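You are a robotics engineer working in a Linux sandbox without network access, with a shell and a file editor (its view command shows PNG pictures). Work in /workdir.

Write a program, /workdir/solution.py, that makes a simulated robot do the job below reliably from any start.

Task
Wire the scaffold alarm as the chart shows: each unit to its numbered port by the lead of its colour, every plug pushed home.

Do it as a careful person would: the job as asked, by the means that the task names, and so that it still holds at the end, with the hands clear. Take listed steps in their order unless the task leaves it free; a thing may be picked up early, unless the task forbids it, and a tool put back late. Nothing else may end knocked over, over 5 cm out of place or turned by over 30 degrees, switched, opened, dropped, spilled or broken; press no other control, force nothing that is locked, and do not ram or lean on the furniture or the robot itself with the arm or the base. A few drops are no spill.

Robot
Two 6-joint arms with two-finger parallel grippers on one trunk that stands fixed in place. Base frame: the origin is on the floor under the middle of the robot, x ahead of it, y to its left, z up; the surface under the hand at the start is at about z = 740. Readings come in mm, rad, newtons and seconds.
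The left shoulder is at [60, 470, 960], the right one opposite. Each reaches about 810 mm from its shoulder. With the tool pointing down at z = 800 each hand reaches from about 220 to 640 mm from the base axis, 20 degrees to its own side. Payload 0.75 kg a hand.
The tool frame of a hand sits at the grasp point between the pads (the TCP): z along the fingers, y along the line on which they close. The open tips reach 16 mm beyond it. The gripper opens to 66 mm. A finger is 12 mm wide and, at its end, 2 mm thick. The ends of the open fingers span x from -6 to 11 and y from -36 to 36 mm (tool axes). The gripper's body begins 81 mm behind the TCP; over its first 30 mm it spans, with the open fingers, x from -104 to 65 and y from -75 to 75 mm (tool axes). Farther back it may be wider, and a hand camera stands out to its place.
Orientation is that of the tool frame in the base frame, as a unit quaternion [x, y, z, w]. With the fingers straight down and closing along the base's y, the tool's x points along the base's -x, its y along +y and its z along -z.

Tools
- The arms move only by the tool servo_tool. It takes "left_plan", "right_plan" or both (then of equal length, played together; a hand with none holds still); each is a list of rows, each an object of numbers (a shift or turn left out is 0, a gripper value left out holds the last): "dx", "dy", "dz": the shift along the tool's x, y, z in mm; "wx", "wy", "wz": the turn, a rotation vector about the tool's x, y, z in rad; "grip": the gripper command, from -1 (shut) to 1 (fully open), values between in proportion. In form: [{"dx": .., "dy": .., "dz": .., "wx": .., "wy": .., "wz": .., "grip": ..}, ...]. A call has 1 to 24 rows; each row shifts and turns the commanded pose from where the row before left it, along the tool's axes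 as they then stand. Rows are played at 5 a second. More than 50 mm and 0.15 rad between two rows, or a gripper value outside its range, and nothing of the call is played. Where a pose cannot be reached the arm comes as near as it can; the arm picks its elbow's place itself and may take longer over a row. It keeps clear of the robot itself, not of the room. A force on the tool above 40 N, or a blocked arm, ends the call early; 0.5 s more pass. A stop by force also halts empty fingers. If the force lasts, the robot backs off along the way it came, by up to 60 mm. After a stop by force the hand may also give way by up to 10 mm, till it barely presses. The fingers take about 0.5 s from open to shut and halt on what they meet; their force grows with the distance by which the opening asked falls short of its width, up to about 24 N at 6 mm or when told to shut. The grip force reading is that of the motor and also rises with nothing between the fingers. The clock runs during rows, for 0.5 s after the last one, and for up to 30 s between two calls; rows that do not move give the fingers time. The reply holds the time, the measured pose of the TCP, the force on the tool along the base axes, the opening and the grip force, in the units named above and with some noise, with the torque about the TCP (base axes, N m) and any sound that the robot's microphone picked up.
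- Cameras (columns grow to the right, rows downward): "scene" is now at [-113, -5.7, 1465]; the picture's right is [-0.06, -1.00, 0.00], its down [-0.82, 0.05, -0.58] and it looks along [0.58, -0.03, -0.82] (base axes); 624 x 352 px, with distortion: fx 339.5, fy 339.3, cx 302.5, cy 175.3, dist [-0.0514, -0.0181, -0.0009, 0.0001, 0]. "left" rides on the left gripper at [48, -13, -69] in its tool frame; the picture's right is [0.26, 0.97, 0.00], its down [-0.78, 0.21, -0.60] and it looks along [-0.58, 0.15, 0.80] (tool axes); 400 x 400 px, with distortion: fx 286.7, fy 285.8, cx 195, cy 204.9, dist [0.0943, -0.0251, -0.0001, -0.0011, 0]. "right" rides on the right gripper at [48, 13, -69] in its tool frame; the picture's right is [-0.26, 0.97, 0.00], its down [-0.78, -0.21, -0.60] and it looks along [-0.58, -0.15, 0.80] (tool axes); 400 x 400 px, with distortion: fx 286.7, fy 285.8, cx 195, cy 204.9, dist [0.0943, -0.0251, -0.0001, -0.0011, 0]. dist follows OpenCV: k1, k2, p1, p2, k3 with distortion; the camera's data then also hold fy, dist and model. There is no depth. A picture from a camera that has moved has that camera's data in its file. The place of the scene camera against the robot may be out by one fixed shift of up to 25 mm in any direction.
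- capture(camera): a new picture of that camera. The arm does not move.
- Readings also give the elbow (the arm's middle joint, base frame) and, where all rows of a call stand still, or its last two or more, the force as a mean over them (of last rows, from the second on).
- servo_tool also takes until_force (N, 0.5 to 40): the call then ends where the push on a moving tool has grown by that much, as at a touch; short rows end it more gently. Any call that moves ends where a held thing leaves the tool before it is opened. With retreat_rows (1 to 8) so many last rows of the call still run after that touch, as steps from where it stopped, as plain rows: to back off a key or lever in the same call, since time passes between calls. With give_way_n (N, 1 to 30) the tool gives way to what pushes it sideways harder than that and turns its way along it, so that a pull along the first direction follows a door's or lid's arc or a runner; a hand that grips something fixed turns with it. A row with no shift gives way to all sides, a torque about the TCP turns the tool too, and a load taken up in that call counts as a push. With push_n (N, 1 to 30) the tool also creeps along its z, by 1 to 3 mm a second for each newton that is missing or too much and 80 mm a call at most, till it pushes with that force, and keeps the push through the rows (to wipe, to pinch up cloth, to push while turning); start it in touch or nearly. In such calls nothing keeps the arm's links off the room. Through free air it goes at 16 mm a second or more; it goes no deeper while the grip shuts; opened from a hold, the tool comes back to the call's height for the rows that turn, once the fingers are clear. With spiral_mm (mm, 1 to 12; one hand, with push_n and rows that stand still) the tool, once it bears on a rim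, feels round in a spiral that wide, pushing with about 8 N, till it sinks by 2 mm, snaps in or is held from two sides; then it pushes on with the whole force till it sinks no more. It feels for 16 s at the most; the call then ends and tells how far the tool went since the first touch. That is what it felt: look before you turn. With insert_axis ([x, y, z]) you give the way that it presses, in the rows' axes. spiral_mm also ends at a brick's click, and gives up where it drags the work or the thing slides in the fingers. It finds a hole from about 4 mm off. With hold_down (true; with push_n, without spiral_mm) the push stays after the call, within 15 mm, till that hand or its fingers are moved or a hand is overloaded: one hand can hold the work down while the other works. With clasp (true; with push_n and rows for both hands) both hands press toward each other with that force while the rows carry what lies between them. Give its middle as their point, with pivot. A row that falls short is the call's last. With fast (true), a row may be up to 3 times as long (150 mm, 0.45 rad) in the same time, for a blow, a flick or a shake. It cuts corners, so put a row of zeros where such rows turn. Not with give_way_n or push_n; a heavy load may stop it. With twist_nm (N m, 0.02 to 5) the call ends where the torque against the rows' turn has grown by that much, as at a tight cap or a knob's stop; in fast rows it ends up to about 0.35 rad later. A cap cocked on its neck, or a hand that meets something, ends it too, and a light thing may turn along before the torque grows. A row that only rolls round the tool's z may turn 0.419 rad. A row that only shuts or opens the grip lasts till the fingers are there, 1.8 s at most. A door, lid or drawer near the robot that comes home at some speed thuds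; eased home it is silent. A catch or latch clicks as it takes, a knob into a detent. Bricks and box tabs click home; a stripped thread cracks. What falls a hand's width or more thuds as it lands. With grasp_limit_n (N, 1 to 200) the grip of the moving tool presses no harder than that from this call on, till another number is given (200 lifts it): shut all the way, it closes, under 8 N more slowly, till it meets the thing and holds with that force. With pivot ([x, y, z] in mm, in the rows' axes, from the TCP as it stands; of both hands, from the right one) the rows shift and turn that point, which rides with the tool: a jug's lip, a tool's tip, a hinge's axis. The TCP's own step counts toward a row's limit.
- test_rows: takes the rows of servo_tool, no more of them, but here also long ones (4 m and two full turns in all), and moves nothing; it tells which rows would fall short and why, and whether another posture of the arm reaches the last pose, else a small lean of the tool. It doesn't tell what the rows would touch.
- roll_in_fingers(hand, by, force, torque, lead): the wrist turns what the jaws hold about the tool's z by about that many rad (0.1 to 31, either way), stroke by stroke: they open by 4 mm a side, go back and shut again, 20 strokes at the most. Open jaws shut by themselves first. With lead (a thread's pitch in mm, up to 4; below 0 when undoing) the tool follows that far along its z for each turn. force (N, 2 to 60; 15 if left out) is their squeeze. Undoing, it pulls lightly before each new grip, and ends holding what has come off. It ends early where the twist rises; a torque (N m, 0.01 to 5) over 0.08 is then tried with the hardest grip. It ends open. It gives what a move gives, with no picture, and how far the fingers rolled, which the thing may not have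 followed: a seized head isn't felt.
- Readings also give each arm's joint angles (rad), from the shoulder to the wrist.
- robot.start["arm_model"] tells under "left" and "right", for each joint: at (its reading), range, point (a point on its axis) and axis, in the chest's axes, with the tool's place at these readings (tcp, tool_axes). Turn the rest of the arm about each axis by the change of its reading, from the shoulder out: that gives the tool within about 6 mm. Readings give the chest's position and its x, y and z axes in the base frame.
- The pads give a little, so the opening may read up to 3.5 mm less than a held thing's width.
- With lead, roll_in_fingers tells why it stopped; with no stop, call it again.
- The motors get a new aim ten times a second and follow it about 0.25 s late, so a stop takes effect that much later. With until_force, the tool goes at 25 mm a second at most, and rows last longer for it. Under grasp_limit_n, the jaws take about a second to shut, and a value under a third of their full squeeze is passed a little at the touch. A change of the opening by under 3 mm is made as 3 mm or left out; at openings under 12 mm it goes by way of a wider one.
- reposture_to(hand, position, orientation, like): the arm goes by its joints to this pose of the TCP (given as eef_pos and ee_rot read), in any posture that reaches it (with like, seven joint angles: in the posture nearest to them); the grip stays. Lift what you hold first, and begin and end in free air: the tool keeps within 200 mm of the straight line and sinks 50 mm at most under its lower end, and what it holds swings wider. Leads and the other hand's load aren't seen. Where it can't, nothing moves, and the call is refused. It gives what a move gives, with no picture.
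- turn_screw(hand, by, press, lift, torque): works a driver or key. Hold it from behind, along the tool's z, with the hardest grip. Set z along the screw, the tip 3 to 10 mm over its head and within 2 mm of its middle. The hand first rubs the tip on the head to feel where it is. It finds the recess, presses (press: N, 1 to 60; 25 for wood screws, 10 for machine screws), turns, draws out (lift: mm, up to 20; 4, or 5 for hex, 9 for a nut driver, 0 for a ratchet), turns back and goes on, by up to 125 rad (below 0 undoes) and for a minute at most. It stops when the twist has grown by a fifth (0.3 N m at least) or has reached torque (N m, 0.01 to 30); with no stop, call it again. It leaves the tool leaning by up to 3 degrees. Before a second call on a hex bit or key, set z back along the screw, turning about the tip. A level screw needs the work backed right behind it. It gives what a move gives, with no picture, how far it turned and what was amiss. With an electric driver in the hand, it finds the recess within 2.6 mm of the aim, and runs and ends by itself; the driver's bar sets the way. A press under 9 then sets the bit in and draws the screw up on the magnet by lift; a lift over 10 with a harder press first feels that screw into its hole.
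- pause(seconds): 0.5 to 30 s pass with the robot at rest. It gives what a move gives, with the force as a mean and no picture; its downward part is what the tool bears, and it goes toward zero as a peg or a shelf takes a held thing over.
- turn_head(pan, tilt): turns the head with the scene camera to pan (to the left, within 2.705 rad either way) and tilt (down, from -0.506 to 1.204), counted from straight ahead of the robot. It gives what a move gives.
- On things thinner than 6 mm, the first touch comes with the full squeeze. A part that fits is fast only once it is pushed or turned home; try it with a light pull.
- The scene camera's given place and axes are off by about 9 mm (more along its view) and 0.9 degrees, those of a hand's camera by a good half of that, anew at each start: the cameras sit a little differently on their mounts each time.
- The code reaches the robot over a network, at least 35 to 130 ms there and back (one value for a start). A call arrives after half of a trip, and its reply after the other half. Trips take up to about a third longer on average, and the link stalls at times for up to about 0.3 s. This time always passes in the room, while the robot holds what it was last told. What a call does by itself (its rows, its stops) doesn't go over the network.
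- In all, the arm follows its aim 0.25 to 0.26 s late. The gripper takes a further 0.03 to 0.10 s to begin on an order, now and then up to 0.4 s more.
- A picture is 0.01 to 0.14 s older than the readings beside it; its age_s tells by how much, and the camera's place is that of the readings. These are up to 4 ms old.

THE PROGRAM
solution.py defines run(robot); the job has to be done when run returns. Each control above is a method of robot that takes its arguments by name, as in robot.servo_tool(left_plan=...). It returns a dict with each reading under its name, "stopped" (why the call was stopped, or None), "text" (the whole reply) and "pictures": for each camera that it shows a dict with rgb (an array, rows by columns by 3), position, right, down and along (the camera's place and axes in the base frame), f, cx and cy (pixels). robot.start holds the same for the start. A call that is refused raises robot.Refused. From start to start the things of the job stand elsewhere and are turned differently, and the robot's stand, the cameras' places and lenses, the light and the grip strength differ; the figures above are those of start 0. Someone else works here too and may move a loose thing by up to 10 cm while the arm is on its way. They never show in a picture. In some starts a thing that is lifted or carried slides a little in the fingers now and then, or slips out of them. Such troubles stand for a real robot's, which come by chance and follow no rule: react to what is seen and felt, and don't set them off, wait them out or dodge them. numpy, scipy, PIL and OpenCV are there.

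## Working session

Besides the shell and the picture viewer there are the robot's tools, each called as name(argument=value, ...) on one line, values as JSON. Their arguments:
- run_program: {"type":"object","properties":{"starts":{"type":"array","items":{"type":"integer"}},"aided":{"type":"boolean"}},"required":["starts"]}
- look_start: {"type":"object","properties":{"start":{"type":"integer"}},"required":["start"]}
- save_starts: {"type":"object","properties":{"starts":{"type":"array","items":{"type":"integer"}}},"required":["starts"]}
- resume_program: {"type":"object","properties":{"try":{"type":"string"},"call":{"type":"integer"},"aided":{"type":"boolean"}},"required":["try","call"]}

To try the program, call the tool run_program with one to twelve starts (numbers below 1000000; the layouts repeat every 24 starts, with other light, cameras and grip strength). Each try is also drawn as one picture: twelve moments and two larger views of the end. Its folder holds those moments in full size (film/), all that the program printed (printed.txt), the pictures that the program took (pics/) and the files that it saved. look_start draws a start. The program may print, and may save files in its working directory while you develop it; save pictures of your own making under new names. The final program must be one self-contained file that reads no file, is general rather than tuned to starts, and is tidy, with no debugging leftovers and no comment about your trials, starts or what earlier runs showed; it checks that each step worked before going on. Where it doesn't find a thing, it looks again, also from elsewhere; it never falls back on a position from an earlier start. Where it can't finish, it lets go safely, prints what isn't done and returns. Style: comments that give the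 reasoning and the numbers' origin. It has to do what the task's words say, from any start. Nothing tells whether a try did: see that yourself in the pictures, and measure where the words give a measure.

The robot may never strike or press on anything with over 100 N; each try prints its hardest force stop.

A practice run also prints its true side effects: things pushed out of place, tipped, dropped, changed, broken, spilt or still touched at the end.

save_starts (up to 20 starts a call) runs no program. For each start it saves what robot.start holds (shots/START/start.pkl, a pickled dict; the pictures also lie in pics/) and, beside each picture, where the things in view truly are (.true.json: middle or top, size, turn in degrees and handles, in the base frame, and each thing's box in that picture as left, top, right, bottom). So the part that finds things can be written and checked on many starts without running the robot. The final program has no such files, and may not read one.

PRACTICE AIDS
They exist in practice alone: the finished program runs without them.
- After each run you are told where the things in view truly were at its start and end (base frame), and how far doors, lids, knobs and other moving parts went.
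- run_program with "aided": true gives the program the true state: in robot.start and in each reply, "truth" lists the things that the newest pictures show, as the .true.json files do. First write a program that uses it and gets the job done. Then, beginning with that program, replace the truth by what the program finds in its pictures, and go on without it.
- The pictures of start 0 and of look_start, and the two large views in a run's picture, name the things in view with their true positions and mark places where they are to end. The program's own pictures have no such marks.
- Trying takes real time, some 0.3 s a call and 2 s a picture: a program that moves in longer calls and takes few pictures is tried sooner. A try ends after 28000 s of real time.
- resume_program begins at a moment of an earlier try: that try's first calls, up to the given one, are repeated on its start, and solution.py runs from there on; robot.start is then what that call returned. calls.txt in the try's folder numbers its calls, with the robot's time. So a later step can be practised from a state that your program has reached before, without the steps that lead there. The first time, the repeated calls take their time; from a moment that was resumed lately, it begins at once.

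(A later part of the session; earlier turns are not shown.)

View /workdir/m1.png

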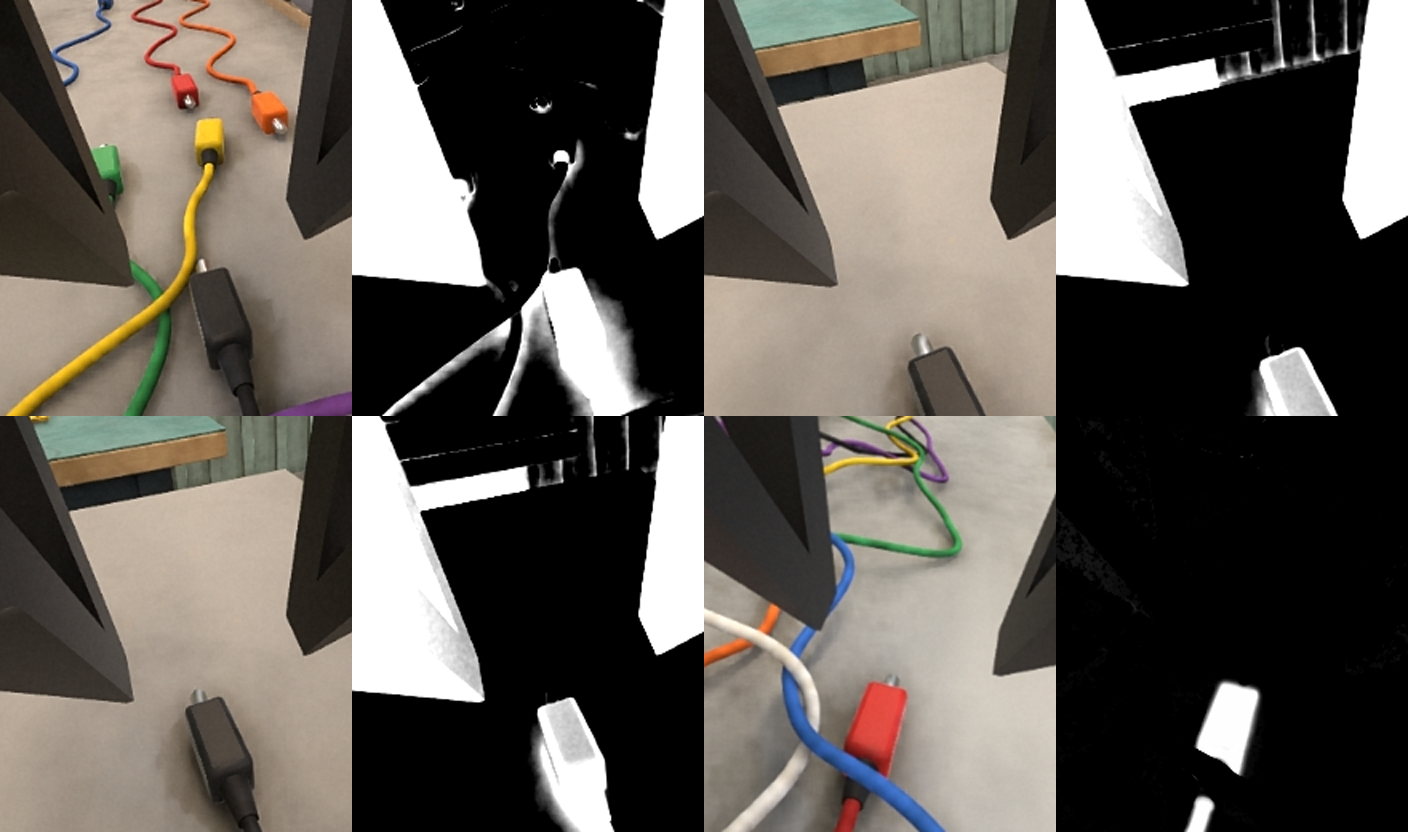

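```bash
cd /workdir && cat build.sh && wc -l src/*.py && cat src/a_head.py
```

```text
#!/bin/bash
cd /workdir
if [ "$1" = dev ]; then cat src/*.py $2 dev/wrap.py > solution.py; else cat src/*.py | grep -v '#dbg$' > solution.py; fi
python3 -m py_compile solution.py && wc -l solution.py
  176 src/a_head.py
  257 src/b_arm.py
  199 src/c_row.py
  211 src/d_plugs.py
   85 src/e_bench.py
   73 src/f_plan.py
  267 src/g_job.py
 1268 total
"""Wire the scaffold alarm: each unit to its numbered port by the lead of its colour.

The head camera finds the row of units.  Each arm then calibrates its joint readings and its
camera on the row's sockets, and the hand cameras map the loose plugs.  Plug by plug, a hand
takes the body between its fingertips, measures how it sits there, leads the pin into the socket
and pushes it home along its axis.  At the end all sixteen sockets are looked at once more.

Lengths are in mm and angles in rad.  Unless said otherwise, places are in the site frame: its
origin is on the table under the middle of the hub's face, x points into that face, y to the left
and z up.
"""
import cv2
import numpy as np
from scipy.spatial.transform import Rotation

# ---------------------------------------------------------------------------------------------
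# The equipment.  Its dimensions were measured by triangulation in hand-camera pictures.

SOCKET_Z = 36.0
UNIT_Y = {"BATTERY": 385.0, "SIREN": 320.0, "BEACON": 255.0, "KEYPAD": 190.0,
          "MOTION": -190.0, "CAMERA": -255.0, "GATE": -320.0, "LAMP": -385.0}
PORT_Y = {f"port {n}": 162.0 - 36.0 * n for n in range(1, 9)}
SOCKETS = {name: np.array([0.0, y, SOCKET_Z]) for name, y in {**UNIT_Y, **PORT_Y}.items()}
UNIT_PAINT = {"BATTERY": (45, 42, 45), "SIREN": (180, 30, 30), "BEACON": (50, 48, 52),
              "KEYPAD": (90, 90, 100), "MOTION": (205, 200, 195), "CAMERA": (205, 200, 195),
              "GATE": (25, 115, 55), "LAMP": (210, 170, 20)}
# What stands on each unit's box: the x of its front, its half width and the z of its top.
UNIT_TOP = {"BATTERY": (8, 27, 80), "SIREN": (-2, 25, 118), "BEACON": (6, 22, 114), "KEYPAD": (0, 27, 73),
            "MOTION": (4, 22, 108), "CAMERA": (-5, 16, 112), "GATE": (8, 27, 86), "LAMP": (8, 27, 114)}
BOARD_TOP, UNIT_BOX_TOP, HUB_TOP = 14.0, 68.0, 80.0
UNIT_HALF, HUB_HALF, BOARD_HALF = 27.0, 150.0, 432.0

# A plug, along its own x from the middle of its square body.
BODY_HALF = np.array([13.0, 6.2, 6.2])
PIN_TIP = 22.0
BOOT_END, BOOT_RADII = -23.0, (3.9, 2.9)
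PIN_LENGTH = PIN_TIP - BODY_HALF[0]

CHART = {"red": ("BATTERY", "port 1"), "orange": ("BEACON", "port 2"), "white": ("SIREN", "port 3"),
         "green": ("MOTION", "port 4"), "blue": ("KEYPAD", "port 5"), "yellow": ("GATE", "port 6"),
         "purple": ("CAMERA", "port 7"), "black": ("LAMP", "port 8")}

X, Y, Z = np.eye(3)
RNG = np.random.default_rng(0)


class Failed(Exception):
    """A step did not work; the message says which."""


# ---------------------------------------------------------------------------------------------
# Geometry

def turn(vector):
    return cv2.Rodrigues(np.asarray(vector, float))[0]


def turn_of(matrix):
    return Rotation.from_matrix(matrix).as_rotvec()


def wrap(angle):
    return (angle + np.pi) % (2 * np.pi) - np.pi


def frame(yaw, tilt=0.0, roll=0.0):
    """Axes with x heading along yaw, rolled about that heading and then raised by tilt."""
    return Rotation.from_euler("ZXY", np.stack(np.broadcast_arrays(yaw, roll, -tilt), -1)).as_matrix()


FINGERS_DOWN = np.diag([-1.0, 1.0, -1.0])


def hand_axes(yaw, tilt, roll=0.0):
    """Tool axes with the camera looking along yaw and the fingers pointing down and, by tilt, ahead."""
    return frame(yaw, tilt, roll) @ FINGERS_DOWN


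def hand_angles(axes):
    yaw, roll, pitch = Rotation.from_matrix(axes @ FINGERS_DOWN).as_euler("ZXY")
    return np.array([yaw, -pitch, roll])


def grid(*ranges):
    return np.stack(np.meshgrid(*ranges, indexing="ij"), -1).reshape(-1, len(ranges)).astype(float)


def climb(score, start, spread, rounds=6, count=300):
    """Maximise score by the cross-entropy method: sample, keep the best tenth, narrow down."""
    best, cover = np.array(start, float), np.diag(np.square(spread, dtype=float))
    middle, top = best, -np.inf
    for _ in range(rounds):
        tries = middle + RNG.standard_normal((count, len(best))) @ np.linalg.cholesky(cover).T
        tries[0], tries[1] = best, middle
        values = score(tries)
        order = np.argsort(-values)
        best, top, elite = tries[order[0]], values[order[0]], tries[order[:count // 10]]
        middle, cover = elite.mean(0), 0.85 * np.cov(elite.T) + 0.15 * cover
    return best, top


# ---------------------------------------------------------------------------------------------
# Pictures

def finger_planes(opening, side, margin):
    """Half-spaces (n, d), n.p <= d in tool axes, that enclose one finger: a wedge 10 mm wide and
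    1.5 mm thick at its tip, 16.5 mm beyond the TCP, that grows towards the gripper's body."""
    planes = [((0, 0, 1), 16.5), ((0, 0, -1), 75.0),
              ((0, -side, 0), -opening / 2), ((0, side, 0.38), opening / 2 + 7.8),
              ((-1, 0, 0.39), 8.5), ((1, 0, 0.33), 13.5)]
    return [(np.array(n, float), d + margin) for n, d in planes]


class View:
    """A picture with its camera's lens and its place and axes."""

    def __init__(self, picture, place=None, axes=None):
        self.rgb = np.asarray(picture["rgb"], np.float32)
        self.focal = np.array([picture["f"], picture.get("fy", picture["f"])])
        self.centre = np.array([picture["cx"], picture["cy"]])
        self.lens = np.array(picture.get("dist", np.zeros(5)), float)
        self.size = np.array(self.rgb.shape[1::-1])
        self.place = np.array(picture["position"], float) if place is None else place
        self.axes = np.column_stack([picture[k] for k in ("right", "down", "along")]) if axes is None else axes
        self.clear = np.ones(self.rgb.shape[:2], np.float32)

    def pixels(self, points):
        """Where points show.  Those behind or far beside the lens are put outside the picture."""
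        local = ((points - self.place) @ self.axes).astype(np.float32)
        depth = np.maximum(local[..., 2], 1.0)
        a, b = local[..., 0] / depth, local[..., 1] / depth
        r2 = np.minimum(a * a + b * b, 2.0)
        k1, k2, p1, p2, k3 = self.lens.tolist()
        radial = 1 + r2 * (k1 + r2 * (k2 + r2 * k3))
        u = (a * radial + 2 * p1 * a * b + p2 * (r2 + 2 * a * a)) * float(self.focal[0]) + float(self.centre[0])
        v = (b * radial + 2 * p2 * a * b + p1 * (r2 + 2 * b * b)) * float(self.focal[1]) + float(self.centre[1])
        return np.where(((r2 < 1.8) & (depth > 1.0))[..., None], np.stack([u, v], -1), np.float32(-99))

    def rays(self, pixels):
        lens = np.array([[self.focal[0], 0, self.centre[0]], [0, self.focal[1], self.centre[1]], [0, 0, 1]])
        flat = cv2.undistortPoints(np.asarray(pixels, float).reshape(-1, 1, 2), lens, self.lens).reshape(-1, 2)
        return np.column_stack([flat, np.ones(len(flat))]) @ self.axes.T

    def mask_fingers(self, tool_place, tool_axes, opening, margin=1.5):
        """Mark the pixels whose rays meet a finger (every other pixel is fine enough)."""
        columns, rows = np.arange(0, self.size[0], 2) + 0.5, np.arange(0, self.size[1], 2) + 0.5
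        rays = self.rays(grid(rows, columns)[:, ::-1]) @ tool_axes
        eye = (self.place - tool_place) @ tool_axes
        hidden = np.zeros(len(rays), bool)
        for side in (-1, 1):
            enter, leave = np.zeros(len(rays)), np.full(len(rays), 1e4)
            for normal, limit in finger_planes(opening, side, margin):
                rate = rays @ normal
                reach = (limit - eye @ normal) / np.where(np.abs(rate) < 1e-9, 1e-9, rate)
                enter = np.where(rate < 0, np.maximum(enter, reach), enter)
                leave = np.where(rate >= 0, np.minimum(leave, reach), leave)
            hidden |= enter < leave
        self.clear = cv2.resize(np.float32(~hidden).reshape(len(rows), -1), tuple(self.size.tolist()))

    def hide(self, corners):
        """Mark the pixels that a convex thing with these corners covers."""
        pixels = self.pixels(corners)
        pixels = pixels[pixels[:, 0] != -99]
        if len(pixels) > 2:
            cv2.fillConvexPoly(self.clear, cv2.convexHull(np.int32(np.round(pixels))), 0.0)

    def shows(self, points):
        """The share of these points that is in the picture and not marked as hidden."""
        return sample(self.clear, self.pixels(points)).mean()


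def sample(image, pixels):
    """Bilinear values of image at an array of pixels; 0 outside it."""
    table = np.asarray(pixels, np.float32).reshape(len(pixels), -1, 2)
    return cv2.remap(image, table, None, cv2.INTER_LINEAR).reshape(pixels.shape[:-1] + image.shape[2:])
```

```bash
cd /workdir && cat src/b_arm.py
```

```text
# ---------------------------------------------------------------------------------------------
# The arms.  A pose is six numbers: the place of the grip point, and the hand's yaw, tilt and roll.

# The middle of the patch on which the fingertips hold a plug, in tool axes.
GRIP_POINT = np.array([2.5, 0.0, 9.0])


def tool_of(poses):
    """The TCP's place and the tool axes that belong to poses."""
    axes = hand_axes(poses[..., 3], poses[..., 4], poses[..., 5])
    return poses[..., :3] - axes @ GRIP_POINT, axes


def shifted(pose, shift):
    return pose + np.r_[shift, 0, 0, 0]


def spin(axis, a, b):
    """The angle about axis that turns a towards b."""
    return np.arctan2(np.cross(a, b) @ axis, (a * b).sum(-1) - (a @ axis) * (b @ axis))


class Chain:
    """The kinematics of one arm, in the base frame."""

    # The readings list seven joints; the third is a blank.
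    USED = [0, 1, 3, 4, 5, 6]

    def __init__(self, model, chest):
        self.at = np.array(model["at"])[self.USED]
        self.range = np.array(model["range"])[self.USED]
        self.points = np.array(model["point"])[self.USED] + chest
        self.axes = np.array(model["axis"])[self.USED]
        self.axes /= np.linalg.norm(self.axes, axis=1, keepdims=True)
        self.tool = np.array(model["tcp"]) + chest, Rotation.from_matrix(np.transpose(model["tool_axes"])).as_matrix()

    def forward(self, joints):
        """The TCP's place, the tool axes, and the 6 x 6 Jacobian (shift, then turn)."""
        turned, shift = np.eye(3), np.zeros(3)
        axes, points = np.empty((2, 6, 3))
        for i, angle in enumerate(joints - self.at):
            axes[i], points[i] = turned @ self.axes[i], turned @ self.points[i] + shift
            turned = turned @ turn(self.axes[i] * angle)
            shift = points[i] - turned @ self.points[i]
        place = turned @ self.tool[0] + shift
        return place, turned @ self.tool[1], np.vstack([np.cross(axes, place - points).T, axes.T])

    def inverse(self, places, axes):
        """Joint angles for n tool poses, with the elbow up and the wrist bent down.  The last three
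        axes meet in a point, which settles the first three.  Out of reach, the elbow is straight."""
        def joint(i, angles):
            return Rotation.from_rotvec(np.outer(angles, self.axes[i]))

        a = self.axes
        shoulder, elbow, wrist = self.points[[1, 2, 4]]
        upper, fore = shoulder - elbow, wrist - elbow
        whole = Rotation.from_matrix(axes @ self.tool[1].T)
        target = places - whole.apply(self.tool[0] - wrist) - shoulder
        cosine = (upper @ upper + fore @ fore - (target ** 2).sum(1)) / (2 * np.linalg.norm(upper) * np.linalg.norm(fore))
        inner, bend = spin(a[2], upper, fore), spin(a[4], a[3], a[5])
        q0 = spin(a[0], wrist - shoulder, target)
        q2 = np.sign(inner) * np.arccos(np.clip(cosine, -1, 1)) - inner
        q1 = spin(a[1], joint(2, q2).apply(fore) - upper, joint(0, -q0).apply(target))
        rest = (joint(0, q0) * joint(1, q1) * joint(2, q2)).inv() * whole
        q4 = np.sign(bend) * np.arccos(np.clip(rest.apply(a[5]) @ a[3], -1, 1)) - bend
        q3 = spin(a[3], joint(4, q4).apply(a[5]), rest.apply(a[5]))
        q5 = spin(a[5], a[4], ((joint(3, q3) * joint(4, q4)).inv() * rest).apply(a[4]))
        return wrap(self.at + np.column_stack([q0, q1, q2, q3, q4, q5]))


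class Arm:
    """Moves one hand in the site frame, allowing for the calibration and for the joints' play."""

    # Joint angle by torque, in mrad per N m, from the give of the arm under a push.
    SOFTNESS = 1000 / np.array([140.0, 200.0, 300.0, 110.0, 190.0, 60.0])

    def __init__(self, robot, index, calibration):
        self.robot, self.index, self.calibration = robot, index, calibration
        self.name, self.side = (("left", 1), ("right", -1))[index]
        self.chain = Chain(robot.start["arm_model"][self.name], np.array(robot.start["chest position"]))
        self.sounds = ""
        self.read(robot.start)
        self.aim = self.joints.copy()
        place, axes = self.read_tool()
        view = View(robot.start["pictures"][self.name])
        self.mount = (view.place - place) @ axes, Rotation.from_matrix(axes.T @ view.axes).as_matrix()
        # Friction leaves a joint short of its aim: by the first row when it rose, by the second
        # when it fell.  These are first guesses; every free move updates them.
        self.lags = np.array([[-3, -12, -6, 0, -6, -6], [2, 24, 9, 7, 2, 1]]) / 1000

    def read_tool(self):
        return np.array(self.reply[self.name + "_eef_pos"]), Rotation.from_quat(self.reply[self.name + "_ee_rot"]).as_matrix()

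    def read(self, reply):
        """Take in a reply.  Joint angles are rounded to 1 mrad, so the tool's pose refines them."""
        self.reply = reply
        self.sounds += str(reply.get("heard") or "")
        self.opening = reply[self.name + "_gripper_width"]
        joints = np.array(reply[self.name + "_joint angles"])[Chain.USED]
        place, axes, jacobian = self.chain.forward(joints)
        read_place, read_axes = self.read_tool()
        rates = np.vstack([np.eye(6) / 0.0006, jacobian[:3] / 0.15, jacobian[3:] / 0.001])
        misses = np.r_[np.zeros(6), (read_place - place) / 0.15, turn_of(read_axes @ axes.T) / 0.001]
        self.joints = joints + np.linalg.lstsq(rates, misses, rcond=None)[0]

    def heard(self, sound):
        """Whether that sound came since the last asking."""
        came, self.sounds = sound in self.sounds, self.sounds.replace(sound, "")
        return came

    def force(self):
        return np.array(self.reply[self.name + "_contact_force"]) @ self.calibration.site()[1]

    def tool(self, joints=None):
        """Where the TCP and the tool axes truly are, in the site frame."""
        origin, site = self.calibration.site()
        place, axes, _ = self.chain.forward((self.joints if joints is None else joints) + self.calibration.of(self)[0])
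        return (place - origin) @ site, site.T @ axes

    def pose(self):
        place, axes = self.tool()
        return self.unwound(np.r_[place + axes @ GRIP_POINT, hand_angles(axes)])

    def from_shoulder(self, poses):
        origin, site = self.calibration.site()
        return poses[..., :2] - ((self.chain.points[1] - origin) @ site)[:2]

    def unwound(self, poses):
        """Poses with their yaw within half a turn of the arm's own heading, as the wrist needs it."""
        way = self.from_shoulder(poses)
        heading = np.arctan2(way[..., 1], way[..., 0])
        poses = np.array(poses, float)
        poses[..., 3] = heading + wrap(poses[..., 3] - heading)
        return poses

    def joints_for(self, poses):
        """What the joints have to read at each of n poses."""
        origin, site = self.calibration.site()
        places, axes = tool_of(poses)
        return self.chain.inverse(places @ site.T + origin, site @ axes) - self.calibration.of(self)[0]

    def strain(self, poses):
        """For each of n poses: 0 where the arm is at ease and 1 at the edge of what it does well: a
        joint near its stop, the elbow nearly straight (at 0.2 rad) or the wrist (at 0)."""
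        joints = self.joints_for(poses)
        to_stop = np.minimum(joints - self.chain.range[:, 0], self.chain.range[:, 1] - joints).min(1)
        return np.max([(0.35 - to_stop) / 0.25, (1.0 - joints[:, 2]) / 0.42, (0.7 - joints[:, 4]) / 0.42, 0 * to_stop], axis=0)

    def effort(self, poses):
        strain = self.strain(poses)
        return np.where(strain > 1, np.inf, strain ** 2)

    def easiest(self, pose, shifts, tilts, rolls):
        """The least strained of the poses that lie by one of these shifts to the arm's own side, tilts
        and rolls from the given one; small changes are preferred.  None if all are out of reach."""
        changes = grid([0], shifts, [0], [0], tilts, rolls) * [1, self.side, 1, 1, 1, -self.side]
        poses = pose + changes
        costs = self.effort(poses) + ((changes / [1, 150, 1, 1, 0.7, 0.9]) ** 2).sum(1)
        return poses[costs.argmin()] if np.isfinite(costs.min()) else None

    def camera_on(self, place, axes):
        """The camera's place and axes on a tool that has these."""
        _, shift, twist = self.calibration.of(self)
        return place + axes @ (self.mount[0] + shift), axes @ turn(twist) @ self.mount[1]

    def look(self, margin=1.5):
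        view = View(self.robot.capture(camera=self.name)["pictures"][self.name])
        self.place_view(view)
        view.mask_fingers(*self.tool(), self.opening, margin)
        return view

    def place_view(self, view):
        view.place, view.axes = self.camera_on(*self.tool())

    def rows_to(self, aims, longest=48.0, widest=0.145):
        """Rows that lead the commanded pose through these joint aims, one each if the limits allow."""
        rows = []
        place, axes, _ = self.chain.forward(self.aim)
        for aim in aims:
            next_place, next_axes, _ = self.chain.forward(aim)
            shift, twist = next_place - place, turn_of(axes.T @ next_axes)
            parts = int(max(np.linalg.norm(shift) / longest, np.linalg.norm(twist) / widest)) + 1
            for part in range(parts):
                step = np.r_[shift @ axes @ turn(twist * part / parts), twist] / parts
                rows.append(dict(zip(("dx", "dy", "dz", "wx", "wy", "wz"), step.tolist())))
            place, axes = next_place, next_axes
        return rows

    def may_go(self, poses):
        """Whether the robot, which keeps clear of its own body, would let the hand go through poses."""
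        rows = self.rows_to(self.joints_for(np.array(poses)), 1000.0, 1.0)
        return "fall short" not in self.robot.test_rows(**{self.name + "_plan": rows})["text"]

    def play(self, aims, opening=None):
        rows = self.rows_to(aims)
        if opening is not None:
            rows[0]["grip"] = opening / 33.0 - 1
        self.aim = np.array(aims[-1])
        for first in range(0, len(rows), 24):
            self.read(self.robot.servo_tool(**{self.name + "_plan": rows[first:first + 24]}))
            if self.reply["stopped"]:
                # After a stop the commanded pose is the measured one.
                self.aim = self.joints.copy()
                raise Failed(self.reply["stopped"])

    def route(self, poses, step):
        """Poses, at most step mm and 0.12 rad apart, that ease from each given one to the next."""
        start, parts = self.pose(), []
        for goal in self.unwound(np.array(poses)):
            change = goal - start
            count = int(1.57 * max(np.linalg.norm(change[:3]) / step, np.linalg.norm(change[3:]) / 0.12)) + 2
            parts.append(start + np.outer(1 - np.cos(np.pi * np.arange(1, count + 1) / count), change) / 2)
            start = goal
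        return np.vstack(parts)

    def lags_at(self, pose):
        """The shoulder's friction grows with its load: by 6.5 mrad for each 100 mm of reach."""
        lags = self.lags.copy()
        lags[1, 1] += 6.5e-5 * (np.linalg.norm(self.from_shoulder(pose)) - 440)
        return lags

    def move(self, *poses, step=36.0, opening=None, free=True):
        """Go through poses, aiming each joint past its goal by its lag.  Not free: it may touch."""
        before = last = self.joints
        lag, way, aims = self.joints - self.aim, np.zeros(6), []
        route = self.route(poses, step)
        for pose, joints in zip(route, self.joints_for(route)):
            moving = np.abs(joints - last) > 0.001
            way, last = np.where(moving, np.sign(joints - last), way), np.where(moving, joints, last)
            rising, falling = self.lags_at(pose)
            aims.append(joints - np.where(way > 0, rising, np.where(way < 0, falling, lag)))
        self.play(aims, opening)
        if free:
            # Allowing for the play leaves 2 to 6 mm; much more means that the arm was held back.
            miss = np.linalg.norm(self.pose()[:3] - poses[-1][:3])
            if miss > 30:
                self.reset_aim()
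                raise Failed(f"the {self.name} hand did not get where it was sent")
            way = way * (np.abs(self.joints - before) > 0.0015) * (miss < 12)
            # One reading is noisy, and mostly it is the middle of the play that drifts, not its width.
            surprise = (self.joints - self.aim - np.where(way > 0, rising, falling)) * np.abs(way)
            self.lags += 0.4 * surprise * np.where([way > 0, way < 0], 1.0, 0.9)

    def reset_aim(self):
        """Command the pose that the hand has, whatever was commanded before."""
        self.read(self.robot.reposture_to(hand=self.name, position=self.reply[self.name + "_eef_pos"],
                                          orientation=self.reply[self.name + "_ee_rot"]))
        self.aim = self.joints.copy()

    def relax(self):
        """Stop pressing: aim each joint at the middle of its play."""
        self.play([self.joints - self.lags_at(self.pose()).mean(0)] * 2)

    def grip(self, opening):
        self.play([self.aim] * 3, opening)
```

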